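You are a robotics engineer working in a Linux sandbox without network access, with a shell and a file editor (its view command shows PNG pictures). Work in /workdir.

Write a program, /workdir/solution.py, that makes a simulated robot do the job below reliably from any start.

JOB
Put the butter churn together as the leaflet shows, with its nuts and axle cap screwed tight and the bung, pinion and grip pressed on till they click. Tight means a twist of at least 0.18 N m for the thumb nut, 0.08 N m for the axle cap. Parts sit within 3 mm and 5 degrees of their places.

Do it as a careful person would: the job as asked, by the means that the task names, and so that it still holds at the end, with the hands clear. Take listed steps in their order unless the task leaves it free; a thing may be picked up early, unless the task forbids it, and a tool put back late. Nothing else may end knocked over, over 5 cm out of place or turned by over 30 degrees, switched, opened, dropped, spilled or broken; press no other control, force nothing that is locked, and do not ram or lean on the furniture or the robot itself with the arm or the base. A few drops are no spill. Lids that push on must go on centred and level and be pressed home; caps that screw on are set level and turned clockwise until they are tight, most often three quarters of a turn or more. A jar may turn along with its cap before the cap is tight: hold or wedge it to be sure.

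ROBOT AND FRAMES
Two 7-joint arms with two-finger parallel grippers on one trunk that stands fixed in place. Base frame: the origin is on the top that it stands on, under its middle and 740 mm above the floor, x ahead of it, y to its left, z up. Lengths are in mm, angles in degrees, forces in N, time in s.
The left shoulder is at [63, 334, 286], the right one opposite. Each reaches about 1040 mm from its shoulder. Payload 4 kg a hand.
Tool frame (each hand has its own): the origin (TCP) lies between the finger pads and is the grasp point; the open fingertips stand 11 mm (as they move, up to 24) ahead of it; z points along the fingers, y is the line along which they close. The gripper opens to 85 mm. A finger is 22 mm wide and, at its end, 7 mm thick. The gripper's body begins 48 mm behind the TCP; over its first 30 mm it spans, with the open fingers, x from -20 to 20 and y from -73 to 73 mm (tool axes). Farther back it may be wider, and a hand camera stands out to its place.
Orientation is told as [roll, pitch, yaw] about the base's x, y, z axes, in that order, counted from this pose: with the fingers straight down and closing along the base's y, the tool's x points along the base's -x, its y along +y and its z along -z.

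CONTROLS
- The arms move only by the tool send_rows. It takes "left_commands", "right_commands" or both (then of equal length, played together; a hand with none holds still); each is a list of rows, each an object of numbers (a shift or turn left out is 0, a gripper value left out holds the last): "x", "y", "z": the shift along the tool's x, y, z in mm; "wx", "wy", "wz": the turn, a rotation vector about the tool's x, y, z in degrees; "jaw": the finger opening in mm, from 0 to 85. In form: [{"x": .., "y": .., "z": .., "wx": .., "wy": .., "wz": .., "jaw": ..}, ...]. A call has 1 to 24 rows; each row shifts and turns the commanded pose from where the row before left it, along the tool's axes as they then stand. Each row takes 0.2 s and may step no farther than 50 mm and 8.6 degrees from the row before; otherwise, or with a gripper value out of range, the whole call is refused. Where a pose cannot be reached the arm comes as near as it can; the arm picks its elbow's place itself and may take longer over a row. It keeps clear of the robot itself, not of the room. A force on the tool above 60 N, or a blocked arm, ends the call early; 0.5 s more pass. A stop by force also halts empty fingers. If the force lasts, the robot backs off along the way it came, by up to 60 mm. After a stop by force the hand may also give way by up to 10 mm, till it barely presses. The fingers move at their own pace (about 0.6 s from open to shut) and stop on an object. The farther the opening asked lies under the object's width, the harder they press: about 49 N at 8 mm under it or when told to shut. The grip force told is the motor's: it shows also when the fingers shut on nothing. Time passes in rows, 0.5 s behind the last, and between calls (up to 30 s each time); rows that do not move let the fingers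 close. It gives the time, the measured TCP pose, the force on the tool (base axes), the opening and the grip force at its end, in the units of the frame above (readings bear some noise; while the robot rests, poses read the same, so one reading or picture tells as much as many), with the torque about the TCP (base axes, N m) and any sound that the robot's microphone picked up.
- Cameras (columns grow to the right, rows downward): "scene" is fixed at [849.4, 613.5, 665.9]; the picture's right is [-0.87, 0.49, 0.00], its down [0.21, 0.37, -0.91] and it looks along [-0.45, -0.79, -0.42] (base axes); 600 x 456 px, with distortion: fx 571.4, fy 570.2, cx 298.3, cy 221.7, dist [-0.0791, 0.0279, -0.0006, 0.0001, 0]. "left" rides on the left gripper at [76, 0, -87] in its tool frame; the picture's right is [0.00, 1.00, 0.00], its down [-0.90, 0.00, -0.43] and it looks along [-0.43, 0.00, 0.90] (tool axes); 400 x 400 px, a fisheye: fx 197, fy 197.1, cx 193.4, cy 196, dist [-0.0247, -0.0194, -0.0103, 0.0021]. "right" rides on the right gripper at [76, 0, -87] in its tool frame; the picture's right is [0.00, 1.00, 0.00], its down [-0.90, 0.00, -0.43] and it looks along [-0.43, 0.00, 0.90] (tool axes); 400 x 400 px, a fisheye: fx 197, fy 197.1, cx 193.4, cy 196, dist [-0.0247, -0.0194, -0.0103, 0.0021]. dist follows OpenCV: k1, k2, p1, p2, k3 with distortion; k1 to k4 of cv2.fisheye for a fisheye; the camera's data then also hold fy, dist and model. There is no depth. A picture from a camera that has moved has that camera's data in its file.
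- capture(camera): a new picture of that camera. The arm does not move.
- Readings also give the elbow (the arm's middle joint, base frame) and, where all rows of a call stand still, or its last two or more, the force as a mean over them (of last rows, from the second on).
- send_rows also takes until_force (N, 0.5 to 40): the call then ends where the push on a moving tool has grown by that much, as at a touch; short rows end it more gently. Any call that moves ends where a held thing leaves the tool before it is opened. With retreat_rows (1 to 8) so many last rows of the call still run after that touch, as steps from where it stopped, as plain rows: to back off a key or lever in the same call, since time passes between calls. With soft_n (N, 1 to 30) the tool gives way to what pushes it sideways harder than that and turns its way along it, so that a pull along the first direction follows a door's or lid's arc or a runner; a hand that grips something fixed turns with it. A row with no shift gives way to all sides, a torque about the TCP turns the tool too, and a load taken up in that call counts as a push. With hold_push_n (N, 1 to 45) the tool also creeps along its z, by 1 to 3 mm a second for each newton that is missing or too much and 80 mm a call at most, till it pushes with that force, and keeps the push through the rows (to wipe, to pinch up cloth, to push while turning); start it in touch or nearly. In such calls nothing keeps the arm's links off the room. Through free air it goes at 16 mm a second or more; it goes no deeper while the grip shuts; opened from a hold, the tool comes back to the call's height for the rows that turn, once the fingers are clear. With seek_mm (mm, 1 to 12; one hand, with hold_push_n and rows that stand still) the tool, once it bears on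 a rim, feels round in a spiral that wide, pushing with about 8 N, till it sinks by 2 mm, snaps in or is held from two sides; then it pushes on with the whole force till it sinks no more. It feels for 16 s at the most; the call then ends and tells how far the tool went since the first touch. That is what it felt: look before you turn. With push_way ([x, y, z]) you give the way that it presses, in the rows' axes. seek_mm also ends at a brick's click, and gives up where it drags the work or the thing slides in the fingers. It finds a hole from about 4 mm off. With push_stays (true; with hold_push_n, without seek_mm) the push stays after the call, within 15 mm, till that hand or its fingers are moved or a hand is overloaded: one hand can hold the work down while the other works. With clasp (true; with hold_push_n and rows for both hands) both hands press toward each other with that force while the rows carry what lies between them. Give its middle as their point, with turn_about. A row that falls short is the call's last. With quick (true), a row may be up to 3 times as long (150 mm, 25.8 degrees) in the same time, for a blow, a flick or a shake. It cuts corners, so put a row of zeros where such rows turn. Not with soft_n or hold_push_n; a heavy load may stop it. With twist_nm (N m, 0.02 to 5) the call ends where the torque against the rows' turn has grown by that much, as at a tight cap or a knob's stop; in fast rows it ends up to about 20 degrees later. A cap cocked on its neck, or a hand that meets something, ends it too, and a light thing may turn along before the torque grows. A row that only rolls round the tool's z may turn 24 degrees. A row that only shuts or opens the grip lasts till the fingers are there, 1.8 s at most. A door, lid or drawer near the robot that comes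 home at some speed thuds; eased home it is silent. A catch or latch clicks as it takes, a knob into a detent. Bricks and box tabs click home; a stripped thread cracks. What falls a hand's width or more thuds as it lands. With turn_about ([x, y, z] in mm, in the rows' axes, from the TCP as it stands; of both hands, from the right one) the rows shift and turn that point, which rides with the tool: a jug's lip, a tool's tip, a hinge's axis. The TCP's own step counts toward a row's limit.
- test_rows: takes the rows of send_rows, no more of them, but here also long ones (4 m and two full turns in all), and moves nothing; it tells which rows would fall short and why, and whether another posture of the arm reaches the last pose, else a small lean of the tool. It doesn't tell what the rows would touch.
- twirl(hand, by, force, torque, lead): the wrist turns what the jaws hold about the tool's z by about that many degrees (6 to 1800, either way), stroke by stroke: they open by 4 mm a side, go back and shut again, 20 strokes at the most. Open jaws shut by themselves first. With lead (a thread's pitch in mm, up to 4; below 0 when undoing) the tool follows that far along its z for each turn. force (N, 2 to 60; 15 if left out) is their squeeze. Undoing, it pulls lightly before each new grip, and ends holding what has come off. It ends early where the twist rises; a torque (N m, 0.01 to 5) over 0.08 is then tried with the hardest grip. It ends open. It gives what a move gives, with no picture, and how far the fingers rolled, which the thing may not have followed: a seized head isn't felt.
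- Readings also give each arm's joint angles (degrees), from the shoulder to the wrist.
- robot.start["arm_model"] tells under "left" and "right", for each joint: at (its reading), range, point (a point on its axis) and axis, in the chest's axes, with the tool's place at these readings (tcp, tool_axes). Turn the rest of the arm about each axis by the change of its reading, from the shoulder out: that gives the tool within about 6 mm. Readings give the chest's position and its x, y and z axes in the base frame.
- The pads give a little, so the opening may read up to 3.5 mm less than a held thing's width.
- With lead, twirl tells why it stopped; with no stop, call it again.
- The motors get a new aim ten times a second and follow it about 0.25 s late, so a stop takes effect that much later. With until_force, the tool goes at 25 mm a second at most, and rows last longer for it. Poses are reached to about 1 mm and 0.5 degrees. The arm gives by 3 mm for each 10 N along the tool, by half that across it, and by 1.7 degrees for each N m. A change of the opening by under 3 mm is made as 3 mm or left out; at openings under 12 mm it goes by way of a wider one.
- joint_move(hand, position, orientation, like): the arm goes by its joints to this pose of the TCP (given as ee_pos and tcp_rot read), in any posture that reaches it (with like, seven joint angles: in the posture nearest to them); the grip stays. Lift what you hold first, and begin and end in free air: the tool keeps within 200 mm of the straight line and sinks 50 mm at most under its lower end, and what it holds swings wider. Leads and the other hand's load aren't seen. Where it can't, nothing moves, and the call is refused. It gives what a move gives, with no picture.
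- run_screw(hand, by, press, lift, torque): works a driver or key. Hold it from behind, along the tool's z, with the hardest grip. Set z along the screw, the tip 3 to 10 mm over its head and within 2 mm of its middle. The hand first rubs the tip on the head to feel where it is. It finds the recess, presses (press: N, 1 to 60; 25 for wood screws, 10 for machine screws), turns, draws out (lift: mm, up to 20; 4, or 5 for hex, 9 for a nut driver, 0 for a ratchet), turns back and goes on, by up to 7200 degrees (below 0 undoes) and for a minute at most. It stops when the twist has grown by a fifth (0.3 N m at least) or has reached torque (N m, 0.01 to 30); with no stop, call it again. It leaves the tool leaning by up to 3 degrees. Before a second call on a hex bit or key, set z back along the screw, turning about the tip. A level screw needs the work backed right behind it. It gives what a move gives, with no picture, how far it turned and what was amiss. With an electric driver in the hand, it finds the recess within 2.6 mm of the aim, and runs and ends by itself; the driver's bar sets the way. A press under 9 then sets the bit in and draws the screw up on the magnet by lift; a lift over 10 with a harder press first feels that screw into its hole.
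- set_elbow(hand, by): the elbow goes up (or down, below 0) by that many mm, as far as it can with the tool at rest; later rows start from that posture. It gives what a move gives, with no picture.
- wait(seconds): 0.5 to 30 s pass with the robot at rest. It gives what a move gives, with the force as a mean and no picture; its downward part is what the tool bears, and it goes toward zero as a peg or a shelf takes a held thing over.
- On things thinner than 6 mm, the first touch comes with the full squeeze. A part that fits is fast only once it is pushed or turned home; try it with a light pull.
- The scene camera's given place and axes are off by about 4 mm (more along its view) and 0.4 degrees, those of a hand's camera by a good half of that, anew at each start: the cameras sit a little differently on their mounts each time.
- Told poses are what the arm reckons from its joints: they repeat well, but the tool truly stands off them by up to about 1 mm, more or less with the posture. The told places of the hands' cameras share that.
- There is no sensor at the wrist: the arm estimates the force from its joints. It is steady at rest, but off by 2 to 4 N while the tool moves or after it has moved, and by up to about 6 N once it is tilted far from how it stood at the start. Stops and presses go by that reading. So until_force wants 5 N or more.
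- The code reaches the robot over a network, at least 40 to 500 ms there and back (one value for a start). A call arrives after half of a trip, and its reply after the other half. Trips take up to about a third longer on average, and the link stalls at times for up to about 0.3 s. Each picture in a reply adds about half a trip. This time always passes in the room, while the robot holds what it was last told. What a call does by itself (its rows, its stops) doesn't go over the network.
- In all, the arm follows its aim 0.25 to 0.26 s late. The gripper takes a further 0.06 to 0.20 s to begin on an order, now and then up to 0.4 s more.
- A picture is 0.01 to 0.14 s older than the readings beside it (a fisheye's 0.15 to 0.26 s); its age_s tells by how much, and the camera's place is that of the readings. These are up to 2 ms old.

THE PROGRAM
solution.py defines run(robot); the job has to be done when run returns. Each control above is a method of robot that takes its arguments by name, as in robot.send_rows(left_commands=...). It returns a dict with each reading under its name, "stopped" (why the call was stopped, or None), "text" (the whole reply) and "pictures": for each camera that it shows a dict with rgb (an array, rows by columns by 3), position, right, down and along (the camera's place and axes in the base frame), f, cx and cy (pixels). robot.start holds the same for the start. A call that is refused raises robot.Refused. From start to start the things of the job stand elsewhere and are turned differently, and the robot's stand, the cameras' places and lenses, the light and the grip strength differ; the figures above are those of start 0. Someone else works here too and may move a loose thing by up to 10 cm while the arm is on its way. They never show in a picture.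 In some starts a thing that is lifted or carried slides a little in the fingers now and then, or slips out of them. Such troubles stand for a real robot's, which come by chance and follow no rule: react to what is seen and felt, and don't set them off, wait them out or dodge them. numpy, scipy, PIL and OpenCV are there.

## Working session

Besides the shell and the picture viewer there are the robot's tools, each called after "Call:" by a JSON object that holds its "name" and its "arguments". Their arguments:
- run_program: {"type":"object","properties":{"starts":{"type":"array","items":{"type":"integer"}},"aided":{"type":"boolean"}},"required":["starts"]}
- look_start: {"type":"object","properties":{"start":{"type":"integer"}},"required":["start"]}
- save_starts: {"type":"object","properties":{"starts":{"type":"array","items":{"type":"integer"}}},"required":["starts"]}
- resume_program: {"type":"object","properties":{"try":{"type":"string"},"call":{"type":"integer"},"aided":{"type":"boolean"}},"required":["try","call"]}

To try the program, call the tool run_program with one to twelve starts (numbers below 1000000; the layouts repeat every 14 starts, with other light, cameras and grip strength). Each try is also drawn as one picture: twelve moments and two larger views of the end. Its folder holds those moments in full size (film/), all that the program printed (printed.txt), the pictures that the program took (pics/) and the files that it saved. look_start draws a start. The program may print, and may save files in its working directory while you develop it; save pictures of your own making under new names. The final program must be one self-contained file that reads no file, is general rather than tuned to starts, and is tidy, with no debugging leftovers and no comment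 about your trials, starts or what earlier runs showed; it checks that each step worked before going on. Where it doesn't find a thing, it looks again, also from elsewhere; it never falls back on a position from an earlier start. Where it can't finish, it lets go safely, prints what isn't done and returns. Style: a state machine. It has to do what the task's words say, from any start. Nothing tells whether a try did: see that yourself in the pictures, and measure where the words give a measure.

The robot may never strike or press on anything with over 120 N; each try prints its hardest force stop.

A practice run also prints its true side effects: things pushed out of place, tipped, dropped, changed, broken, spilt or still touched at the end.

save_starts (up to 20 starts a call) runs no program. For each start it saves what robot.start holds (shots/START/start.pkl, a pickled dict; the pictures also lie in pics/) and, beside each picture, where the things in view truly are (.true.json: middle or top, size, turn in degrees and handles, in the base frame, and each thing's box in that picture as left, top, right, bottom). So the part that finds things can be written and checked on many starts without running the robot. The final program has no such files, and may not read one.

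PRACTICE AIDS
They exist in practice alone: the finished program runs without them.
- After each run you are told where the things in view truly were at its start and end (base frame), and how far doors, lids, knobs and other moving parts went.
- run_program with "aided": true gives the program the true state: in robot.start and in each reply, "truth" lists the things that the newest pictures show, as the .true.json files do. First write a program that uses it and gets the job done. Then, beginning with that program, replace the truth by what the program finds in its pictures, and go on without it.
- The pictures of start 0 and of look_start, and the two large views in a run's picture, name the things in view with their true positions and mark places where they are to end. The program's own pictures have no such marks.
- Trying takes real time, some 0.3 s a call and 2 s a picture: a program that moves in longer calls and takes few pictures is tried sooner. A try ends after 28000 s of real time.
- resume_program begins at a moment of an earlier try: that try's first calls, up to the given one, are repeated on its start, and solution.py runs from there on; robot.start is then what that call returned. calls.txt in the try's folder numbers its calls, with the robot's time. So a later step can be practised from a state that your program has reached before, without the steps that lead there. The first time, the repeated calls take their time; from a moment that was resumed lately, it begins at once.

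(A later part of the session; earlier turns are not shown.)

Call:
{"name": "run_program", "arguments": {"starts": [27,28,29,30,31,33,34,36,37,39,40], "aided": true}}

```text
start 27: the program ran to its end; ended at 1424 s after 652 calls; force stops 0; side effects: none; picture: runs/022_start27/film.png
truly, at the start (base frame, mm): churn base middle [217.0, -388.0, 96.0], turned 85.0 degrees; churn jar middle [101.0, -206.0, 48.0], turned 93.0 degrees; paddle dasher middle [64.0, -548.0, 85.0], turned 144.0 degrees; churn lid middle [233.0, -88.0, 13.0], turned 78.0 degrees; pillar middle [75.0, -705.0, 70.0], turned 99.0 degrees; pillar middle [66.0, -653.0, 70.0], turned 99.0 degrees; pillar middle [58.0, -602.0, 70.0], turned 99.0 degrees; gear bridge middle [259.0, -596.0, 10.0], turned 95.0 degrees; bearing bush middle [112.0, -672.0, 20.0], turned 100.0 degrees; gear wheel middle [295.0, -230.0, 12.0], turned 90.0 degrees; filler bung middle [104.0, -621.0, 20.0], turned 99.0 degrees; thumb nut middle [419.0, -474.0, 7.0], turned 67.0 degrees; thumb nut middle [361.0, -435.0, 7.0], turned 71.0 degrees; pinion middle [365.0, -331.0, 12.0], turned 112.0 degrees; axle cap middle [393.0, -240.0, 10.0], turned 94.0 degrees; crank grip middle [386.0, -176.0, 20.0], turned 96.0 degrees
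truly, at the end (base frame, mm): churn base middle [239.0, -394.0, 96.0], turned 91.0 degrees; churn jar middle [249.0, -394.0, 68.0], turned 170.0 degrees; paddle dasher middle [249.0, -395.0, 101.0], turned -122.0 degrees; churn lid middle [250.0, -394.0, 122.0], turned 91.0 degrees; pillar middle [286.0, -455.0, 80.0], turned -174.0 degrees; pillar middle [284.0, -331.0, 80.0], turned -173.0 degrees; pillar middle [184.0, -395.0, 80.0], turned -170.0 degrees; gear bridge middle [235.0, -394.0, 149.0], turned 91.0 degrees; bearing bush middle [250.0, -395.0, 149.0], turned -178.0 degrees; gear wheel middle [184.0, -396.0, 171.0], turned 91.0 degrees; filler bung middle [280.0, -394.0, 131.0], turned 112.0 degrees; thumb nut middle [284.0, -331.0, 157.0], turned 69.0 degrees; thumb nut middle [286.0, -455.0, 157.0], turned 89.0 degrees; pinion middle [250.0, -395.0, 171.0], turned 113.0 degrees; axle cap middle [184.0, -395.0, 188.0], turned 80.0 degrees; crank grip middle [183.0, -362.0, 187.0], turned 23.0 degrees

start 28: the program ran to its end; ended at 1712 s after 709 calls; force stops 0; side effects: none; picture: runs/022_start28/film.png
truly, at the start (base frame, mm): churn base middle [220.0, -387.0, 96.0], turned 91.0 degrees; churn jar middle [113.0, -218.0, 48.0], turned 88.0 degrees; paddle dasher middle [140.0, -553.0, 85.0], turned 114.0 degrees; churn lid middle [174.0, -90.0, 13.0], turned 79.0 degrees; pillar middle [69.0, -693.0, 70.0], turned 69.0 degrees; pillar middle [88.0, -644.0, 70.0], turned 69.0 degrees; pillar middle [107.0, -596.0, 70.0], turned 69.0 degrees; gear bridge middle [316.0, -607.0, 10.0], turned 108.0 degrees; bearing bush middle [118.0, -684.0, 20.0], turned 69.0 degrees; gear wheel middle [295.0, -230.0, 12.0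], turned 90.0 degrees; filler bung middle [137.0, -636.0, 20.0], turned 69.0 degrees; thumb nut middle [431.0, -421.0, 7.0], turned 75.0 degrees; thumb nut middle [379.0, -415.0, 7.0], turned 68.0 degrees; pinion middle [366.0, -334.0, 12.0], turned 91.0 degrees; axle cap middle [430.0, -352.0, 10.0], turned 119.0 degrees; crank grip middle [323.0, -146.0, 20.0], turned 58.0 degrees
truly, at the end (base frame, mm): churn base middle [238.0, -386.0, 96.0], turned 90.0 degrees; churn jar middle [248.0, -386.0, 68.0], turned 160.0 degrees; paddle dasher middle [248.0, -386.0, 101.0], turned -172.0 degrees; churn lid middle [249.0, -386.0, 122.0], turned 89.0 degrees; pillar middle [183.0, -386.0, 80.0], turned 157.0 degrees; pillar middle [284.0, -448.0, 80.0], turned 151.0 degrees; pillar middle [283.0, -324.0, 80.0], turned 147.0 degrees; gear bridge middle [234.0, -386.0, 149.0], turned 90.0 degrees; bearing bush middle [248.0, -385.0, 149.0], turned 149.0 degrees; gear wheel middle [183.0, -387.0, 171.0], turned 89.0 degrees; filler bung middle [279.0, -386.0, 131.0], turned 114.0 degrees; thumb nut middle [284.0, -448.0, 157.0], turned 80.0 degrees; thumb nut middle [283.0, -324.0, 157.0], turned 63.0 degrees; pinion middle [248.0, -386.0, 171.0], turned 93.0 degrees; axle cap middle [182.0, -387.0, 188.0], turned 125.0 degrees; crank grip middle [183.0, -353.0, 187.0], turned -30.0 degrees
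take: the nut is not where it should be

start 29: the program ran to its end; ended at 1847 s after 773 calls; force stops 0; side effects: none; picture: runs/022_start29/film.png
truly, at the start (base frame, mm): churn base middle [209.0, -387.0, 96.0], turned 93.0 degrees; churn jar middle [110.0, -191.0, 48.0], turned 95.0 degrees; paddle dasher middle [86.0, -553.0, 85.0], turned 121.0 degrees; churn lid middle [245.0, -103.0, 13.0], turned 88.0 degrees; pillar middle [33.0, -700.0, 70.0], turned 76.0 degrees; pillar middle [46.0, -650.0, 70.0], turned 76.0 degrees; pillar middle [59.0, -599.0, 70.0], turned 76.0 degrees; gear bridge middle [362.0, -648.0, 10.0], turned 96.0 degrees; bearing bush middle [80.0, -685.0, 20.0], turned 76.0 degrees; gear wheel middle [295.0, -230.0, 12.0], turned 90.0 degrees; filler bung middle [93.0, -635.0, 20.0], turned 76.0 degrees; thumb nut middle [336.0, -489.0, 7.0], turned 79.0 degrees; thumb nut middle [364.0, -332.0, 7.0], turned 104.0 degrees; pinion middle [418.0, -427.0, 12.0], turned 89.0 degrees; axle cap middle [412.0, -359.0, 10.0], turned 76.0 degrees; crank grip middle [395.0, -216.0, 20.0], turned 104.0 degrees
truly, at the end (base frame, mm): churn base middle [239.0, -382.0, 96.0], turned 91.0 degrees; churn jar middle [249.0, -383.0, 68.0], turned -180.0 degrees; paddle dasher middle [249.0, -383.0, 101.0], turned -170.0 degrees; churn lid middle [250.0, -383.0, 122.0], turned 91.0 degrees; pillar middle [184.0, -383.0, 80.0], turned 177.0 degrees; pillar middle [285.0, -319.0, 80.0], turned 176.0 degrees; pillar middle [286.0, -443.0, 80.0], turned 166.0 degrees; gear bridge middle [235.0, -383.0, 149.0], turned 91.0 degrees; bearing bush middle [250.0, -382.0, 149.0], turned 161.0 degrees; gear wheel middle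 [184.0, -383.0, 171.0], turned 91.0 degrees; filler bung middle [280.0, -382.0, 131.0], turned 108.0 degrees; thumb nut middle [286.0, -444.0, 157.0], turned 97.0 degrees; thumb nut middle [285.0, -320.0, 157.0], turned 91.0 degrees; pinion middle [249.0, -383.0, 171.0], turned 94.0 degrees; axle cap middle [184.0, -383.0, 188.0], turned 82.0 degrees; crank grip middle [184.0, -349.0, 187.0], turned 35.0 degrees
the lid is not right yet (0.0 mm high, 0.8 mm aside, 3.2 degrees askew)
take: the bridge is not where it should be
the wheel is not right yet (0.0 mm high, 0.8 mm aside, 7.3 degrees askew)

start 30: the program ran to its end; ended at 852 s after 469 calls; force stops 0; side effects: none; picture: runs/022_start30/film.png
truly, at the start (base frame, mm): churn base middle [210.0, -395.0, 96.0], turned 90.0 degrees; churn jar middle [93.0, -204.0, 48.0], turned 63.0 degrees; paddle dasher middle [132.0, -561.0, 85.0], turned 111.0 degrees; churn lid middle [246.0, -104.0, 13.0], turned 93.0 degrees; pillar middle [55.0, -698.0, 70.0], turned 66.0 degrees; pillar middle [76.0, -650.0, 70.0], turned 66.0 degrees; pillar middle [97.0, -603.0, 70.0], turned 66.0 degrees; gear bridge middle [295.0, -607.0, 10.0], turned 79.0 degrees; bearing bush middle [104.0, -691.0, 20.0], turned 66.0 degrees; gear wheel middle [246.0, -236.0, 12.0], turned 84.0 degrees; filler bung middle [125.0, -643.0, 20.0], turned 66.0 degrees; thumb nut middle [361.0, -487.0, 7.0], turned 80.0 degrees; thumb nut middle [381.0, -417.0, 7.0], turned 91.0 degrees; pinion middle [350.0, -361.0, 12.0], turned 111.0 degrees; axle cap middle [424.0, -318.0, 10.0], turned 129.0 degrees; crank grip middle [371.0, -218.0, 20.0], turned 77.0 degrees
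truly, at the end (base frame, mm): churn base middle [239.0, -388.0, 96.0], turned 82.0 degrees; churn jar middle [249.0, -390.0, 68.0], turned 131.0 degrees; paddle dasher middle [248.0, -390.0, 101.0], turned 176.0 degrees; churn lid middle [248.0, -390.0, 122.0], turned 82.0 degrees; pillar middle [94.0, -641.0, 67.0], turned 89.0 degrees; pillar middle [76.0, -651.0, 70.0], turned 68.0 degrees; pillar middle [97.0, -600.0, 70.0], turned 66.0 degrees; gear bridge middle [295.0, -607.0, 10.0], turned 79.0 degrees; bearing bush middle [104.0, -691.0, 20.0], turned 66.0 degrees; gear wheel middle [246.0, -236.0, 12.0], turned 84.0 degrees; filler bung middle [277.0, -394.0, 131.0], turned 106.0 degrees; thumb nut middle [361.0, -487.0, 7.0], turned 80.0 degrees; thumb nut middle [381.0, -417.0, 7.0], turned 91.0 degrees; pinion middle [345.0, -264.0, 12.0], turned 112.0 degrees; axle cap middle [424.0, -318.0, 10.0], turned 129.0 degrees; crank grip middle [371.0, -218.0, 20.0], turned 77.0 degrees
take: the pinion is not where it should be
carry: the pillar slipped out of the fingers
find: the pillar is not to be seen
find: the pillar is not to be seen
find: the pillar is not to be seen
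find: the pillar is not to be seen
find: the pillar is not to be seen
find: the pillar is not to be seen
not done: pillar, pillar, pillar, bridge, bush, nut, nut, pinion, wheel, cap, grip

start 31: the program ran to its end; ended at 1574 s after 677 calls; force stops 0; side effects: none; picture: runs/022_start31/film.png
truly, at the start (base frame, mm): churn base middle [227.0, -389.0, 96.0], turned 85.0 degrees; churn jar middle [170.0, -225.0, 48.0], turned 86.0 degrees; paddle dasher middle [53.0, -500.0, 85.0], turned 134.0 degrees; churn lid middle [185.0, -96.0, 13.0], turned 70.0 degrees; pillar middle [36.0, -656.0, 70.0], turned 89.0 degrees; pillar middle [37.0, -604.0, 70.0], turned 89.0 degrees; pillar middle [37.0, -552.0, 70.0], turned 89.0 degrees; gear bridge middle [270.0, -646.0, 10.0], turned 124.0 degrees; bearing bush middle [79.0, -630.0, 20.0], turned 89.0 degrees; gear wheel middle [295.0, -230.0, 12.0], turned 90.0 degrees; filler bung middle [79.0, -578.0, 20.0], turned 89.0 degrees; thumb nut middle [418.0, -383.0, 7.0], turned 67.0 degrees; thumb nut middle [387.0, -501.0, 7.0], turned 120.0 degrees; pinion middle [346.0, -320.0, 12.0], turned 88.0 degrees; axle cap middle [391.0, -247.0, 10.0], turned 70.0 degrees; crank grip middle [328.0, -111.0, 20.0], turned 125.0 degrees
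truly, at the end (base frame, mm): churn base middle [239.0, -390.0, 96.0], turned 85.0 degrees; churn jar middle [249.0, -392.0, 68.0], turned 161.0 degrees; paddle dasher middle [249.0, -392.0, 101.0], turned -133.0 degrees; churn lid middle [249.0, -392.0, 122.0], turned 85.0 degrees; pillar middle [184.0, -386.0, 80.0], turned 177.0 degrees; pillar middle [290.0, -332.0, 80.0], turned 178.0 degrees; pillar middle [280.0, -456.0, 80.0], turned 178.0 degrees; gear bridge middle [235.0, -390.0, 149.0], turned 85.0 degrees; bearing bush middle [249.0, -392.0, 149.0], turned 176.0 degrees; gear wheel middle [184.0, -386.0, 171.0], turned 86.0 degrees; filler bung middle [279.0, -394.0, 131.0], turned 109.0 degrees; thumb nut middle [290.0, -332.0, 157.0], turned 60.0 degrees; thumb nut middle [280.0, -456.0, 157.0], turned 121.0 degrees; pinion middle [249.0, -392.0, 171.0], turned 108.0 degrees; axle cap middle [184.0, -386.0, 188.0], turned 52.0 degrees; crank grip middle [186.0, -352.0, 187.0], turned 29.0 degrees

start 33: the program ran to its end; ended at 1510 s after 714 calls; force stops 0; side effects: none; picture: runs/022_start33/film.png
truly, at the start (base frame, mm): churn base middle [210.0, -395.0, 96.0], turned 90.0 degrees; churn jar middle [81.0, -206.0, 48.0], turned 87.0 degrees; paddle dasher middle [109.0, -558.0, 85.0], turned 122.0 degrees; churn lid middle [215.0, -98.0, 13.0], turned 100.0 degrees; pillar middle [61.0, -707.0, 70.0], turned 77.0 degrees; pillar middle [72.0, -656.0, 70.0], turned 77.0 degrees; pillar middle [83.0, -605.0, 70.0], turned 77.0 degrees; gear bridge middle [262.0, -644.0, 10.0], turned 95.0 degrees; bearing bush middle [107.0, -690.0, 20.0], turned 77.0 degrees; gear wheel middle [288.0, -234.0, 12.0],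 turned 93.0 degrees; filler bung middle [119.0, -640.0, 20.0], turned 77.0 degrees; thumb nut middle [322.0, -525.0, 7.0], turned 87.0 degrees; thumb nut middle [326.0, -356.0, 7.0], turned 64.0 degrees; pinion middle [427.0, -414.0, 12.0], turned 83.0 degrees; axle cap middle [417.0, -327.0, 10.0], turned 103.0 degrees; crank grip middle [369.0, -252.0, 20.0], turned 78.0 degrees
truly, at the end (base frame, mm): churn base middle [234.0, -395.0, 96.0], turned 90.0 degrees; churn jar middle [245.0, -396.0, 68.0], turned 154.0 degrees; paddle dasher middle [245.0, -395.0, 101.0], turned -149.0 degrees; churn lid middle [245.0, -396.0, 122.0], turned 90.0 degrees; pillar middle [179.0, -395.0, 80.0], turned 180.0 degrees; pillar middle [281.0, -333.0, 80.0], turned 169.0 degrees; pillar middle [280.0, -457.0, 80.0], turned 162.0 degrees; gear bridge middle [231.0, -394.0, 149.0], turned 90.0 degrees; bearing bush middle [245.0, -395.0, 149.0], turned 160.0 degrees; gear wheel middle [179.0, -395.0, 171.0], turned 89.0 degrees; filler bung middle [275.0, -396.0, 131.0], turned 116.0 degrees; thumb nut middle [280.0, -457.0, 157.0], turned 117.0 degrees; thumb nut middle [281.0, -333.0, 157.0], turned 60.0 degrees; pinion middle [245.0, -395.0, 171.0], turned 120.0 degrees; axle cap middle [179.0, -395.0, 188.0], turned 104.0 degrees; crank grip middle [180.0, -361.0, 187.0], turned 14.0 degrees
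take: the pinion is not where it should be
the wheel is not right yet (0.0 mm high, 0.6 mm aside, 3.4 degrees askew)

start 34: the program ran to its end; ended at 1700 s after 643 calls; force stops 0; side effects: none; picture: runs/022_start34/film.png
truly, at the start (base frame, mm): churn base middle [203.0, -387.0, 96.0], turned 94.0 degrees; churn jar middle [79.0, -207.0, 48.0], turned 91.0 degrees; paddle dasher middle [112.0, -563.0, 85.0], turned 136.0 degrees; churn lid middle [175.0, -83.0, 13.0], turned 82.0 degrees; pillar middle [99.0, -719.0, 70.0], turned 91.0 degrees; pillar middle [98.0, -667.0, 70.0], turned 91.0 degrees; pillar middle [98.0, -615.0, 70.0], turned 91.0 degrees; gear bridge middle [287.0, -650.0, 10.0], turned 66.0 degrees; bearing bush middle [141.0, -692.0, 20.0], turned 91.0 degrees; gear wheel middle [295.0, -230.0, 12.0], turned 90.0 degrees; filler bung middle [140.0, -640.0, 20.0], turned 91.0 degrees; thumb nut middle [407.0, -475.0, 7.0], turned 120.0 degrees; thumb nut middle [237.0, -512.0, 7.0], turned 98.0 degrees; pinion middle [369.0, -356.0, 12.0], turned 86.0 degrees; axle cap middle [431.0, -306.0, 10.0], turned 87.0 degrees; crank grip middle [435.0, -234.0, 20.0], turned 100.0 degrees
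truly, at the end (base frame, mm): churn base middle [238.0, -385.0, 96.0], turned 95.0 degrees; churn jar middle [248.0, -384.0, 68.0], turned 153.0 degrees; paddle dasher middle [248.0, -384.0, 101.0], turned -141.0 degrees; churn lid middle [248.0, -384.0, 122.0], turned 96.0 degrees; pillar middle [278.0, -318.0, 80.0], turned -178.0 degrees; pillar middle [289.0, -442.0, 80.0], turned -177.0 degrees; pillar middle [183.0, -390.0, 80.0], turned -178.0 degrees; gear bridge middle [234.0, -385.0, 149.0], turned 95.0 degrees; bearing bush middle [248.0, -384.0, 149.0], turned 176.0 degrees; gear wheel middle [183.0, -390.0, 171.0], turned 94.0 degrees; filler bung middle [278.0, -381.0, 131.0], turned 122.0 degrees; thumb nut middle [278.0, -319.0, 157.0], turned 126.0 degrees; thumb nut middle [290.0, -442.0, 157.0], turned 162.0 degrees; pinion middle [248.0, -384.0, 171.0], turned 96.0 degrees; axle cap middle [183.0, -390.0, 188.0], turned 89.0 degrees; crank grip middle [181.0, -356.0, 187.0], turned 40.0 degrees

start 36: the program ran to its end; ended at 1606 s after 694 calls; force stops 0; side effects: none; picture: runs/022_start36/film.png
truly, at the start (base frame, mm): churn base middle [210.0, -345.0, 96.0], turned 90.0 degrees; churn jar middle [83.0, -178.0, 48.0], turned 67.0 degrees; paddle dasher middle [142.0, -494.0, 85.0], turned 142.0 degrees; churn lid middle [153.0, -41.0, 13.0], turned 98.0 degrees; pillar middle [145.0, -650.0, 70.0], turned 97.0 degrees; pillar middle [139.0, -599.0, 70.0], turned 97.0 degrees; pillar middle [133.0, -547.0, 70.0], turned 97.0 degrees; gear bridge middle [298.0, -611.0, 10.0], turned 82.0 degrees; bearing bush middle [184.0, -620.0, 20.0], turned 97.0 degrees; gear wheel middle [275.0, -187.0, 12.0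], turned 93.0 degrees; filler bung middle [178.0, -568.0, 20.0], turned 97.0 degrees; thumb nut middle [323.0, -477.0, 7.0], turned 95.0 degrees; thumb nut middle [336.0, -287.0, 7.0], turned 58.0 degrees; pinion middle [400.0, -279.0, 12.0], turned 111.0 degrees; axle cap middle [378.0, -225.0, 10.0], turned 85.0 degrees; crank grip middle [307.0, -68.0, 20.0], turned 56.0 degrees
truly, at the end (base frame, mm): churn base middle [251.0, -340.0, 96.0], turned 84.0 degrees; churn jar middle [261.0, -341.0, 68.0], turned 148.0 degrees; paddle dasher middle [261.0, -341.0, 101.0], turned -167.0 degrees; churn lid middle [262.0, -341.0, 122.0], turned 85.0 degrees; pillar middle [290.0, -407.0, 80.0], turned 173.0 degrees; pillar middle [196.0, -334.0, 80.0], turned 171.0 degrees; pillar middle [303.0, -283.0, 80.0], turned 167.0 degrees; gear bridge middle [247.0, -340.0, 149.0], turned 84.0 degrees; gear wheel middle [196.0, -334.0, 171.0], turned 83.0 degrees; filler bung middle [292.0, -344.0, 131.0], turned 104.0 degrees; thumb nut middle [303.0, -283.0, 157.0], turned 107.0 degrees; thumb nut middle [290.0, -406.0, 157.0], turned 26.0 degrees; pinion middle [261.0, -341.0, 171.0], turned 93.0 degrees; axle cap middle [196.0, -334.0, 188.0], turned 62.0 degrees; crank grip middle [200.0, -300.0, 187.0], turned -46.0 degrees; loop handle middle [350.0, 54.0, 82.0], turned 90.0 degrees

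start 37: the program ran to its end; ended at 1577 s after 687 calls; force stops 0; side effects: none; picture: runs/022_start37/film.png
truly, at the start (base frame, mm): churn base middle [210.0, -395.0, 96.0], turned 90.0 degrees; churn jar middle [83.0, -196.0, 48.0], turned 72.0 degrees; paddle dasher middle [102.0, -560.0, 85.0], turned 124.0 degrees; churn lid middle [261.0, -102.0, 13.0], turned 108.0 degrees; pillar middle [59.0, -711.0, 70.0], turned 79.0 degrees; pillar middle [69.0, -659.0, 70.0], turned 79.0 degrees; pillar middle [78.0, -608.0, 70.0], turned 79.0 degrees; gear bridge middle [303.0, -646.0, 10.0], turned 89.0 degrees; bearing bush middle [105.0, -693.0, 20.0], turned 79.0 degrees; gear wheel middle [300.0, -240.0, 12.0], turned 89.0 degrees; filler bung middle [115.0, -642.0, 20.0], turned 79.0 degrees; thumb nut middle [239.0, -524.0, 7.0], turned 125.0 degrees; thumb nut middle [350.0, -413.0, 7.0], turned 57.0 degrees; pinion middle [332.0, -330.0, 12.0], turned 90.0 degrees; axle cap middle [386.0, -269.0, 10.0], turned 125.0 degrees; crank grip middle [382.0, -177.0, 20.0], turned 86.0 degrees
truly, at the end (base frame, mm): churn base middle [235.0, -395.0, 96.0], turned 91.0 degrees; churn jar middle [244.0, -395.0, 68.0], turned 140.0 degrees; paddle dasher middle [245.0, -395.0, 101.0], turned -155.0 degrees; churn lid middle [245.0, -395.0, 122.0], turned 91.0 degrees; pillar middle [282.0, -456.0, 80.0], turned 172.0 degrees; pillar middle [179.0, -395.0, 80.0], turned 176.0 degrees; pillar middle [280.0, -332.0, 80.0], turned 173.0 degrees; gear bridge middle [231.0, -395.0, 149.0], turned 91.0 degrees; bearing bush middle [245.0, -395.0, 149.0], turned 161.0 degrees; gear wheel middle [180.0, -396.0, 171.0], turned 89.0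 degrees; filler bung middle [275.0, -394.0, 131.0], turned 70.0 degrees; thumb nut middle [280.0, -332.0, 157.0], turned -176.0 degrees; thumb nut middle [282.0, -456.0, 157.0], turned 3.0 degrees; pinion middle [245.0, -395.0, 171.0], turned 90.0 degrees; axle cap middle [180.0, -395.0, 188.0], turned 115.0 degrees; crank grip middle [180.0, -362.0, 187.0], turned 11.0 degrees

start 39: the program ran to its end; ended at 1450 s after 670 calls; force stops 0; side effects: none; picture: runs/022_start39/film.png
truly, at the start (base frame, mm): churn base middle [225.0, -387.0, 96.0], turned 85.0 degrees; churn jar middle [103.0, -190.0, 48.0], turned 70.0 degrees; paddle dasher middle [74.0, -538.0, 85.0], turned 143.0 degrees; churn lid middle [240.0, -95.0, 13.0], turned 92.0 degrees; pillar middle [82.0, -694.0, 70.0], turned 98.0 degrees; pillar middle [74.0, -643.0, 70.0], turned 98.0 degrees; pillar middle [67.0, -591.0, 70.0], turned 98.0 degrees; gear bridge middle [315.0, -633.0, 10.0], turned 114.0 degrees; bearing bush middle [120.0, -663.0, 20.0], turned 98.0 degrees; gear wheel middle [295.0, -230.0, 12.0], turned 90.0 degrees; filler bung middle [112.0, -611.0, 20.0], turned 98.0 degrees; thumb nut middle [420.0, -439.0, 7.0], turned 74.0 degrees; thumb nut middle [358.0, -424.0, 7.0], turned 100.0 degrees; pinion middle [371.0, -333.0, 12.0], turned 116.0 degrees; axle cap middle [385.0, -266.0, 10.0], turned 70.0 degrees; crank grip middle [405.0, -207.0, 20.0], turned 112.0 degrees
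truly, at the end (base frame, mm): churn base middle [240.0, -389.0, 96.0], turned 86.0 degrees; churn jar middle [249.0, -389.0, 68.0], turned 151.0 degrees; paddle dasher middle [250.0, -390.0, 101.0], turned -130.0 degrees; churn lid middle [250.0, -389.0, 122.0], turned 86.0 degrees; pillar middle [281.0, -454.0, 80.0], turned 177.0 degrees; pillar middle [185.0, -385.0, 80.0], turned 179.0 degrees; pillar middle [291.0, -330.0, 80.0], turned 178.0 degrees; gear bridge middle [236.0, -388.0, 149.0], turned 86.0 degrees; bearing bush middle [250.0, -390.0, 149.0], turned 177.0 degrees; gear wheel middle [185.0, -385.0, 171.0], turned 85.0 degrees; filler bung middle [280.0, -392.0, 131.0], turned 101.0 degrees; thumb nut middle [291.0, -330.0, 157.0], turned 72.0 degrees; thumb nut middle [281.0, -454.0, 157.0], turned 54.0 degrees; pinion middle [250.0, -390.0, 171.0], turned 111.0 degrees; axle cap middle [185.0, -384.0, 188.0], turned 58.0 degrees; crank grip middle [188.0, -351.0, 187.0], turned 38.0 degrees
take: the bridge is not where it should be

start 40: the program ran to its end; ended at 4512 s after 2619 calls; force stops 0; side effects: none; picture: runs/022_start40/film.png
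truly, at the start (base frame, mm): churn base middle [210.0, -395.0, 96.0], turned 90.0 degrees; churn jar middle [89.0, -208.0, 48.0], turned 100.0 degrees; paddle dasher middle [123.0, -554.0, 85.0], turned 113.0 degrees; churn lid middle [271.0, -105.0, 13.0], turned 105.0 degrees; pillar middle [51.0, -694.0, 70.0], turned 68.0 degrees; pillar middle [70.0, -645.0, 70.0], turned 68.0 degrees; pillar middle [90.0, -597.0, 70.0], turned 68.0 degrees; gear bridge middle [317.0, -599.0, 10.0], turned 78.0 degrees; bearing bush middle [100.0, -685.0, 20.0], turned 68.0 degrees; gear wheel middle [236.0, -240.0, 12.0], turned 86.0 degrees; filler bung middle [119.0, -637.0, 20.0], turned 68.0 degrees; thumb nut middle [427.0, -472.0, 7.0], turned 63.0 degrees; thumb nut middle [347.0, -456.0, 7.0], turned 64.0 degrees; pinion middle [340.0, -317.0, 12.0], turned 71.0 degrees; axle cap middle [352.0, -395.0, 10.0], turned 57.0 degrees; crank grip middle [403.0, -255.0, 20.0], turned 64.0 degrees
truly, at the end (base frame, mm): churn base middle [243.0, -385.0, 96.0], turned 79.0 degrees; churn jar middle [254.0, -386.0, 68.0], turned 154.0 degrees; paddle dasher middle [254.0, -386.0, 101.0], turned 179.0 degrees; churn lid middle [254.0, -387.0, 122.0], turned 80.0 degrees; pillar middle [189.0, -375.0, 80.0], turned 149.0 degrees; pillar middle [300.0, -332.0, 80.0], turned 145.0 degrees; pillar middle [277.0, -454.0, 80.0], turned 135.0 degrees; gear bridge middle [239.0, -384.0, 149.0], turned 79.0 degrees; bearing bush middle [254.0, -387.0, 149.0], turned 142.0 degrees; gear wheel middle [207.0, -178.0, 12.0], turned 135.0 degrees; filler bung middle [284.0, -392.0, 131.0], turned 97.0 degrees; thumb nut middle [300.0, -332.0, 157.0], turned 52.0 degrees; thumb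 nut middle [277.0, -454.0, 157.0], turned 75.0 degrees; pinion middle [254.0, -387.0, 171.0], turned 62.0 degrees; axle cap middle [352.0, -395.0, 10.0], turned 57.0 degrees; crank grip middle [403.0, -255.0, 20.0], turned 64.0 degrees
take: the left hand does not get to [ 132. -188.  136.]
take: the left hand does not get to [ 132. -189.  136.]
take: the left hand does not get to [ 133. -188.  136.]
the lid is not right yet (0.0 mm high, 0.8 mm aside, 5.7 degrees askew)
take: the wheel slipped out of the fingers
take: the wheel slipped out of the fingers
take: the wheel slipped out of the fingers
set_aside: the wheel slipped out of the fingers
take: the hand met something over the wheel
set_aside: the wheel slipped out of the fingers
not done: wheel, cap, grip
```

```bash
cd /workdir; python3 dev/sum.py 022 | cut -c1-200
```

```text
022_start27 END 1424.3 left 0 ~nut=2191 2171 cap=p ~cap=1421
      final 16 seen; grip[0.6, -2.0, 0.0]
022_start28 END 1711.5 left 0 lid=p pillar=p nut=p ~nut=2162 2182 ~cap=1442
      nut:take: the nut is not where it should be
      final 16 seen; grip[1.0, -2.0, 0.0]
022_start29 END 1846.8 left 0 aside=1 pillar=pp bush=p nut=pp ~nut=2162 2162 wheel=pW cap=pS ~cap=1413
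      lid:check: the lid is not right yet (0.0 mm high, 0.8 mm aside, 3.2 degrees askew)
      bridge:take: the bridge is not where it should be
      wheel:check: the wheel is not right yet (0.0 mm high, 0.8 mm aside, 7.3 degrees askew)
      final 16 seen; 
022_start30 END 851.3 left 11 
      jar:take: the pinion is not where it should be
      pillar:carry: the pillar slipped out of the fingers
      pillar:find: the pillar is not to be seen
      pillar:find: the pillar is not to be seen
      pillar:find: the pillar is not to be seen
      pillar:find: the pillar is not to be seen
      pillar:find: the pillar is not to be seen
      pillar:find: the pillar is not to be seen
      final 16 seen; pillar away, pillar away, pillar away, bridge away, bush away, wheel away, nut away, nut away, pinion away, cap away, grip away
022_start31 END 1574.0 left 0 aside=1 bush=p ~nut=2162 2192 cap=pS ~cap=1413 grip=p
      final 16 seen; 
022_start33 END 1509.8 left 0 aside=1 pillar=pS ~nut=2161 2171 nut=p cap=p ~cap=1442
      pinion:take: the pinion is not where it should be
      wheel:check: the wheel is not right yet (0.0 mm high, 0.6 mm aside, 3.4 degrees askew)
      final 16 seen; bridge[2.0, 1.0, 0.0], grip[2.0, -1.0, 0.0]
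022_start34 END 1698.7 left 0 ~nut=2227 2161 ~cap=1421
      final 16 seen; grip[1.7, -1.1, 0.0]
022_start36 END 1605.7 left 0 aside=1 bridge=p ~nut=2171 2162 wheel=pW cap=p ~cap=1442
      final 15 seen; 
022_start37 END 1576.2 left 0 aside=1 pillar=pS bridge=p ~nut=2168 2161 cap=p ~cap=1421
      final 16 seen; 
022_start39 END 1450.0 left 0 bung=p bridge=p ~nut=2168 2171 wheel=p ~cap=1413
      bridge:take: the bridge is not where it should be
      final 16 seen; 
022_start40 END 4511.7 left 3 aside=111111111111111111111111111111111111111111111111111111111111111111111111111111111111111 jar=pSSS pillar=p ~nut=2168 2177
      jar:take: the left hand does not get to [ 132. -188.  136.]
      jar:take: the left hand does not get to [ 132. -189.  136.]
      jar:take: the left hand does not get to [ 133. -188.  136.]
      lid:check: the lid is not right yet (0.0 mm high, 0.8 mm aside, 5.7 degrees askew)
      wheel:take: the wheel slipped out of the fingers
      wheel:take: the wheel slipped out of the fingers
      wheel:take: the wheel slipped out of the fingers
      wheel:set_aside: the wheel slipped out of the fingers
      wheel:take: the hand met something over the wheel
      wheel:set_aside: the wheel slipped out of the fingers
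      final 16 seen; wheel away, cap away, grip away
```

```bash
cd /workdir && dev/D 022_start40 '^take jar' '^recover' 230 | head -22; echo ...; dev/D 022_start40 '^take wheel' '^recover' 200 | head -34
```

```text
take jar t=35.6
 . 42.1 12 [339.6 -317.6 239.1] h-77.4 l0.3 F[-1.4 -4. 0.] w33.5
 . 43.1 2 [340.7 -318.4 240.2] h-77.3 l-0.1 F[-1.4 -3.5 -1.3] w33.5
 . 43.9 1 [340.7 -318.3 240.1] h-77.3 l0.0 F[-1.6 -3.4 -1.2] w33.5
 look #6 
 search pinion [0.88@338,-318]
 fit 0.61/45 moved [0.7 0.3 0.] pinion [338.9 -318.6 0.] y0.0 ERR [-1.1 -1.6 0.]
 . 47.0 12 [338.3 -318.7 241.] h2.1 l0.0 F[-1.3 -2.8 -1.] w33.5
 . 48.0 2 [338.4 -318.9 239.6] h2.5 l0.1 F[-1.2 -3.4 0.1] w33.5
 . 53.4 24 uf: 10 [338.7 -318.1 121.9] h2.5 l-0.1 F[-0.1 -2.4 0.9] w33.5
 . 56.4 12 uf: 10 [338.4 -318. 62.8] h2.6 l0.0 F[-1.4 -2.4 2.9] w33.5
 . 57.2 1 [338.7 -318. 63.2] h2.5 l-0.1 F[-1.6 -2.3 3.1] w33.5
 look #7 
 search pinion [0.71@335,-315]
 fit 0.69/81 moved [0.3 0.5 0.] pinion [338.9 -317.1 0.] y0.0 ERR [-1.1 -0.1 0.]
 fit 0.61/126 moved [0.1 -0.1 0.] pinion [338.9 -317.3 0.] y0.0 ERR [-1.1 -0.3 0.]
 . 59.1 6 uf: 10 [338.9 -317.9 38.3] h2.6 l-0.1 F[-0.4 -2.1 0.6] w33.5
 . 59.9 1 [338.7 -317.9 36.] h2.5 l-0.1 F[-0.6 -2.5 -0.4] w33.5
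 . 60.6 1 [338.8 -317.9 36.1] h2.5 l-0.1 F[-0.4 -2.5 0.2] w33.5
 . 61.6 1 [339.2 -316.7 36.2] h2.6 l0.2 F[-1. -2.7 0.3] w33.5
 . 62.4 1 [338.9 -317.1 36.1] h2.0 l0.2 F[-1. -3.4 0.3] w33.5
 . 63.5 1 [338.9 -317.1 36.1] h2.0 l0.2 F[-0.9 -3.4 0.4] w19.5
...
take wheel t=1389.1
 . 1394.2 21 [234.8 -239.9 240.3] h77.9 l-0.2 F[0.9 -2.8 -0.8] w34.5
 . 1395.2 2 [236.8 -239.5 240.4] h76.9 l-0.1 F[0.6 -3.5 0.2] w34.5
 . 1396.0 1 [236.8 -239.5 240.4] h76.9 l-0.1 F[0.5 -3.6 0.1] w34.5
 look #91 
 search wheel [0.95@236,-240]
 fit 0.64/134 moved [0.2 0.7 0.] wheel [236.3 -239.1 0.] y-4.3 ERR [0.3 0.9 0.] dy-0.3
 . 1399.1 12 [240.9 -239.5 240.] h-4.5 l14.1 F[0.4 -3.5 -2.] w34.5
 . 1400.1 2 [239.5 -238.9 240.] h-4.0 l14.0 F[0.4 -3.5 -1.1] w34.5
 . 1405.4 24 uf: 10 [239.7 -239.8 123.7] h-4.0 l14.0 F[-1.5 -4.5 -0.5] w34.5
 . 1408.5 12 uf: 10 [239.8 -239.3 65.6] h-4.0 l14.1 F[-0.5 -3.5 -1.] w34.5
 . 1409.2 1 [240.1 -239.2 65.8] h-4.0 l14.0 F[-0.5 -3.6 -1.1] w34.5
 look #92 
 search wheel [0.88@238,-241]
 fit 0.49/266 moved [0.1 -0.1 0.] wheel [234.1 -240. 0.] y-3.6 ERR [-1.9 0. 0.] dy0.4
 fit 0.48/402 moved [0.5 -0. 0.] wheel [234.6 -240. 0.] y-3.6 ERR [-1.4 -0. 0.] dy0.4
 . 1410.2 1 [239. -240.9 63.5] h-3.5 l13.8 F[-0.4 -3.8 -1.9] w34.5
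 . 1412.0 6 uf: 10 [238.9 -241.1 35.8] h-3.4 l13.7 F[-0.3 -3.8 -0.3] w34.5
 . 1412.7 1 [238.9 -240. 35.8] h-3.8 l14.2 F[-0.1 -4.4 -0.7] w34.5
 . 1413.5 1 [238.6 -240. 34.5] h-3.8 l14.2 F[0.1 -4.2 -1.5] w34.5
 . 1414.7 1 [238.6 -240. 34.5] h-3.8 l14.2 F[-0.1 -4.3 -0.7] w22.0
 . 1416.1 4 [238.4 -240. 59.6] h-3.7 l14.2 F[0. -4.8 -4.2] w22.0
set_aside wheel t=1416.1
 . 1419.2 13 [212.2 -176.8 249.5] h45.0 l14.1 F[-1.4 -5.1 -1.8] w22.0
 . 1421.8 10 [212.5 -178.3 42.1] h45.0 l14.3 F[-2. -4.2 -2.8] w22.0
 . 1422.6 1 [213. -177.5 42.9] h45.0 l14.2 F[-1.6 -3.6 -3.] w22.0
 . 1424.3 6 uf: 7.0 [213.4 -177.2 34.5] h45.0 l14.3 F[0.1 -3.7 -0.2] w22.0 @ 6 
 . 1425.3 1 [213.4 -177.2 34.4] h45.0 l14.3 F[-0.4 -4. -0.1] w34.5
 . 1426.3 2 [212.2 -177. 85.1] h44.9 l14.1 F[-1.2 -4.5 -2.2] w34.5
next_step wheel t=1426.3
take wheel t=1426.3
 . 1430.0 16 [211.2 -180.8 239.8] h-34.6 l0.0 F[-0.5 -4.1 -2.5] w34.5
 . 1431.0 2 [210.6 -180.3 239.4] h-34.5 l0.0 F[-0.4 -4.1 -2.5] w34.5
 . 1431.8 1 [210.6 -180.2 239.5] h-34.5 l0.0 F[-0.5 -4.1 -2.5] w34.5
```

```bash
cd /workdir && dev/D 022_start40 't=1426.3' 't=14[6-9]' 200 | sed -n '8,30p'; dev/S 022_start40 | grep -n -B12 -m1 'TROUBLE in take: the wheel' | cut -c1-170; grep -n -B22 -m1 'left hand does not get' runs/022_start40/log.txt | cut -c1-250 | sed 's/  */ /g'
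```

```text
 fit 0.86/134 moved [-0.2 -0. 0.] wheel [211.8 -178.6 0.] y46.7 ERR [0.8 0.4 0.] dy1.7
 . 1434.9 12 [213.4 -176.6 239.6] h46.8 l8.2 F[-0.9 -4.3 -1.9] w34.5
 . 1435.9 2 [213.6 -176.9 240.1] h46.3 l7.9 F[0.1 -4.9 -2.5] w34.5
 . 1441.3 24 uf: 10 [214.3 -176.4 123.8] h46.3 l7.9 F[-2. -2.7 0.2] w34.5
 . 1444.2 12 uf: 10 [214.8 -175.8 65.6] h46.3 l7.9 F[0.7 -5.4 -0.2] w34.5
 . 1445.0 1 [214.8 -175.7 65.9] h46.3 l7.8 F[0.8 -5.4 -0.2] w34.5
 look #94 
 search wheel [0.93@212,-179]
 fit 0.49/256 moved [0.1 -0.2 0.] wheel [209.7 -179.6 0.] y44.6 ERR [-1.3 -0.6 0.] dy-0.4
 fit 0.52/390 moved [0.7 0.5 0.] wheel [210.4 -179.1 0.] y45.3 ERR [-0.6 -0.1 0.] dy0.3
 . 1446.0 1 [211.9 -178.1 64.3] h45.2 l7.8 F[0.1 -4.7 0.3] w34.5
 . 1447.9 6 uf: 10 [211.8 -178.4 36.6] h45.3 l7.9 F[0.5 -4.9 -0.6] w34.5
 . 1448.7 1 [212.5 -177.4 35.7] h45.3 l7.8 F[1.2 -5.8 -0.2] w34.5
 . 1449.4 1 [212.1 -177.6 34.6] h45.3 l8.3 F[0.9 -5.5 -0.1] w34.5
 . 1450.6 1 [211.8 -177.3 34.5] h45.3 l8.3 F[1.1 -5.4 -0.4] w22.0
 . 1452.0 4 [211.8 -177.3 59.7] h45.2 l8.3 F[-0.6 -3.9 -2.8] w22.0
set_aside wheel t=1452.0
 . 1454.1 7 [211.7 -179.1 249.4] h45.2 l8.3 F[-0.2 -2.9 -4.1] w22.0
 . 1456.7 10 [210.8 -178.3 41.5] h44.7 l8.4 F[-0.6 -4.8 -1.4] w22.0
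 . 1458.4 6 uf: 7.0 [210.7 -178. 34.2] h44.9 l8.4 F[-0.5 -4.5 0.5] w22.0 @ 6 
 . 1459.4 1 [210.6 -178. 34.1] h44.8 l8.4 F[-0.7 -4.2 0.8] w34.5
 . 1460.3 2 [210.6 -178.1 84.2] h44.9 l8.2 F[-0.8 -2.9 -1.2] w34.5
next_step wheel t=1460.3
645- fit 0.46/260 moved [-0.5 -0.2 0.] wheel [210.2 -179.9 0.] y40.4 ERR [-1.8 -0.9 0.] dy-0.6
646- fit 0.49/394 moved [-0. 0.2 0.] wheel [210.2 -179.7 0.] y40.6 ERR [-1.8 -0.7 0.] dy-0.4
647-set_aside wheel t=2101.6
648-next_step wheel t=2110.6
649-take wheel t=2110.6
650- look #133 
651- search wheel ['0.95@209,-178']
652- fit 0.66/134 moved [0.6 0.4 0.] wheel [209.9 -177.7 0.] y48.2 ERR [-1.1 1.3 0.] dy0.2
653- look #134 
654- search wheel ['0.92@210,-178']
655- fit 0.51/259 moved [-0.4 -0.2 0.] wheel [209.5 -179.4 0.] y47.5 ERR [-1.5 -0.4 0.] dy-0.5
656- fit 0.50/394 moved [0. 0.2 0.] wheel [209.5 -179.2 0.] y47.5 ERR [-1.5 -0.2 0.] dy-0.5
657: TROUBLE in take: the wheel slipped out of the fingers
156-take jar t=117.3
157- . 119.5 send_5 [ 96.9 -204.1 243.3] h15.0 l-0.1 F[-0.4 1.3 -1.2] w24.8 left hand out of reach, approached as far as the arm can: row 5 (row 5: the arm would meet the other arm; short by 9.0 mm and 2.0 degrees)
158- . 120.4 send_2 [ 89.6 -206.3 239.6] h13.6 l0.0 F[ 0.8 1.9 -1. ] w24.8
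159- . 121.2 send_1 [ 89.7 -206.3 239.9] h13.6 l0.0 F[ 0.9 2. -1. ] w24.8
160- look #13 
161- search jar ['1.42@91,-209']
162- fit 0.53/274 moved [ 0. -0.1 0. ] jar [ 89.1 -206.8 0. ] y0.0 ERR [0.1 1.2 0. ]
163- . 122.3 send_12 [ 89.7 -206.3 239.8] h13.7 l0.0 F[ 0.8 1.9 -0.9] w24.8 left hand out of reach, approached as far as the arm can: row 2 (row 2: the arm would meet the other arm; short by 4.0 mm and 7.0 degrees)
164- . 123.1 send_12 [ 89.7 -206.4 239.8] h13.7 l0.0 F[ 0.8 2. -1. ] w24.8 left hand out of reach, approached as far as the arm can: row 1 (row 1: the arm would meet the other arm; short by 4.0 mm and 7.0 degrees)
165- . 123.9 send_21 {'until_force': 10} [ 89.7 -206.3 239.8] h13.7 l0.0 F[ 0.8 1.8 -0.9] w24.8 left hand out of reach, approached as far as the arm can: row 1 (row 1: the arm would meet the other arm; short by 5.0 mm and 0.0 degrees)
166- . 124.7 send_1 [ 89.7 -206.3 239.8] h13.6 l0.0 F[ 0.8 1.9 -0.8] w24.8
167- look #14 
168- search jar ['1.47@91,-209']
169- fit 0.54/274 moved [0.2 0.1 0. ] jar [ 89.3 -206.8 0. ] y0.0 ERR [0.3 1.2 0. ]
170- fit 0.56/500 moved [0.6 0.2 0. ] jar [ 89.8 -206.6 0. ] y0.0 ERR [0.8 1.4 0. ]
171- . 125.6 send_11 [ 89.7 -206.3 239.8] h13.7 l0.0 F[ 0.9 1.9 -0.9] w24.8 left hand out of reach, approached as far as the arm can: row 1 (row 1: the arm would meet the other arm; short by 10.0 mm and 7.0 degrees)
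172- . 126.4 send_11 [ 89.7 -206.4 239.8] h13.7 l0.0 F[ 0.8 1.8 -1. ] w24.8 left hand out of reach, approached as far as the arm can: row 1 (row 1: the arm would meet the other arm; short by 10.0 mm and 7.0 degrees)
173- . 127.2 send_11 [ 89.7 -206.4 239.8] h13.7 l0.0 F[ 0.9 1.9 -1. ] w24.8 left hand out of reach, approached as far as the arm can: row 1 (row 1: the arm would meet the other arm; short by 10.0 mm and 7.0 degrees)
174- . 127.9 send_11 [ 89.7 -206.3 239.8] h13.7 l0.0 F[ 0.8 1.9 -0.9] w24.8 left hand out of reach, approached as far as the arm can: row 1 (row 1: the arm would meet the other arm; short by 10.0 mm and 7.0 degrees)
175- . 128.7 send_11 [ 89.7 -206.3 239.8] h13.7 l0.0 F[ 0.9 1.9 -0.9] w24.8 left hand out of reach, approached as far as the arm can: row 1 (row 1: the arm would meet the other arm; short by 10.0 mm and 7.0 degrees)
176- . 129.5 send_11 [ 89.7 -206.3 239.8] h13.7 l0.0 F[ 0.8 2. -0.9] w24.8 left hand out of reach, approached as far as the arm can: row 1 (row 1: the arm would meet the other arm; short by 10.0 mm and 7.0 degrees)
177- . 130.3 send_11 [ 89.7 -206.3 239.8] h13.7 l0.0 F[ 0.9 1.8 -1. ] w24.8 left hand out of reach, approached as far as the arm can: row 1 (row 1: the arm would meet the other arm; short by 10.0 mm and 7.0 degrees)
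178: TROUBLE in take: the left hand does not get to [ 132. -188. 136.]
```

```bash
cd /workdir && dev/D 022_start40 '^thread_jar' '^take dasher' 200 | grep -v '^ \. [0-9.]* [12] \[' | head -50
```

```text
thread_jar jar t=263.8
 . 266.9 8 [226.1 -162.1 141.3] h-10.8 l0.1 F[-0.9 1.2 -4.3] w5.2
 . 268.3 4 [225.4 -238.2 143.1] h-10.5 l0.0 F[1.8 1.8 -4.6] w5.2
 look #27 jar [216.9 -283.6 50.9] y56.1 ERR [-0.1 -1.6 2.9]
 fit 0.68/727 moved [0.1 0.2 0.] base [251.7 -387.7 0.] y-10.4 ERR [-1.1 -0.8 0.] dy0.6
 . 273.9 16 uf: 9 [251.2 -307.7 142.6] h-10.4 l0.0 F[0.8 0.9 -5.1] w5.2
 . 276.9 8 uf: 9 [260.4 -342.7 142.2] h-10.4 l-0.2 F[0.9 2.1 -4.] w5.2
aim jar t=276.9
 look #28 jar [251.9 -389. 50.2] y56.1 ERR [-0.1 -1. 2.2]
 fit 0.77/1128 moved [-0. -0.2 0.] base [251.2 -387.4 0.] y-10.4 ERR [-1.6 -0.5 0.] dy0.6
 fit 0.38/449 moved [-1.1 0.2 0.] jar [250.8 -388.8 50.2] y56.1 ERR [-1.2 -0.8 2.2]
insert jar t=278.8
 . 281.3 8 uf: 7.0 [261.5 -342.8 114.5] h-10.4 l-0.2 F[-0.5 2.6 -1.9] w5.2 @ 8 (left hand): 
 . 282.9 5 push: 8 [261.3 -342.5 114.4] h-10.4 l-0.2 F[0.2 2.5 5.1] w5.2
 . 284.3 3 uf: 7.0 [261.1 -342.6 114.4] h-10.4 l-0.2 F[-0.6 2.2 -1.3] w5.2 @ 3 (left hand): 
 look #29 jar [251.6 -388. 22.4] y56.1 ERR [-1.4 -1. 2.4]
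 fit 0.38/446 moved [0.5 -0.1 0.] jar [252.2 -388.1 22.4] y56.1 ERR [-0.8 -1.1 2.4]
 . 287.4 3 uf: 7.0 [261. -342. 114.4] h-10.4 l-0.2 F[0.7 1.4 -1.8] w5.2 @ 3 (left hand): 
 . 304.5 5 push: 8, seek_mm: 1.5 [260.9 -341.5 114.3] h-11.4 l-0.4 F[0.3 -0.1 4.3] w5.2 the left tool went since the first touch: [-0.1, 0.4, -0.1]
 . 305.8 3 uf: 7.0 [260.8 -341.2 114.5] h-10.5 l-0.4 F[-0.2 -0.5 -1.5] w5.2 @ 3 (left hand): 
 . 323.0 5 push: 8, seek_mm: 2.5 [260.2 -340.5 114.3] h-10.5 l-0.8 F[1.5 -1.1 3.6] w4.8 the left tool went since the first touch: [-1.0, 0.5, -0.1]
 . 324.5 3 uf: 7.0 [260.6 -340.6 114.3] h-10.5 l-0.7 F[0.4 0.3 -0.9] w4.8 @ 3 (left hand): 
 . 341.7 5 push: 8, seek_mm: 4 [261. -341.4 113.8] h-11.3 l-0.5 F[0.6 0.3 3.1] w4.8 the left tool went since the first touch: [0.4, -0.6, -0.3]
 . 343.1 3 uf: 7.0 [260.8 -341.2 113.7] h-10.8 l-0.9 F[0.9 0.2 -2.6] w5.2 @ 3 (left hand): 
release jar t=343.1
 . 345.5 4 [260.2 -341.8 158.6] h-10.7 l-0.9 F[-0.9 0. 0.3] w24.8
check jar t=345.5
 . 347.1 20 [260.3 -340.5 211.4] h-10.8 l-0.6 F[0.3 2.1 -1.] w24.8 left hand out of reach, approached as far as the arm can: row 3 (row 3: joint 4 at its end (1 is at the shoulder); short by 27.0 mm a
 . 351.4 16 [327.4 131. 330.3] h-34.6 l-0.3 F[0.3 1. 0.] w24.8
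 . 354.4 10 [251. -387.7 239.6] h-71.9 l0.1 F[0.3 -3.7 1.] w60.0
 look #30 
 . 360.0 16 [251.3 -387.1 239.9] h38.5 l0.0 F[0.9 -1.5 1.3] w60.0
 look #31 
 fit 0.69/971 moved [0.4 -0.3 0.] base [252.6 -386.2 0.] y-10.5 ERR [-0.2 0.7 0.] dy0.5
 search jar [1.21@255,-384]
 fit 0.48/556 moved [0.1 0.3 0.] jar [252.7 -385.9 20.] y-10.4 ERR [0.7 0.1 0.]
next_step dasher t=361.8
take dasher t=361.8
```

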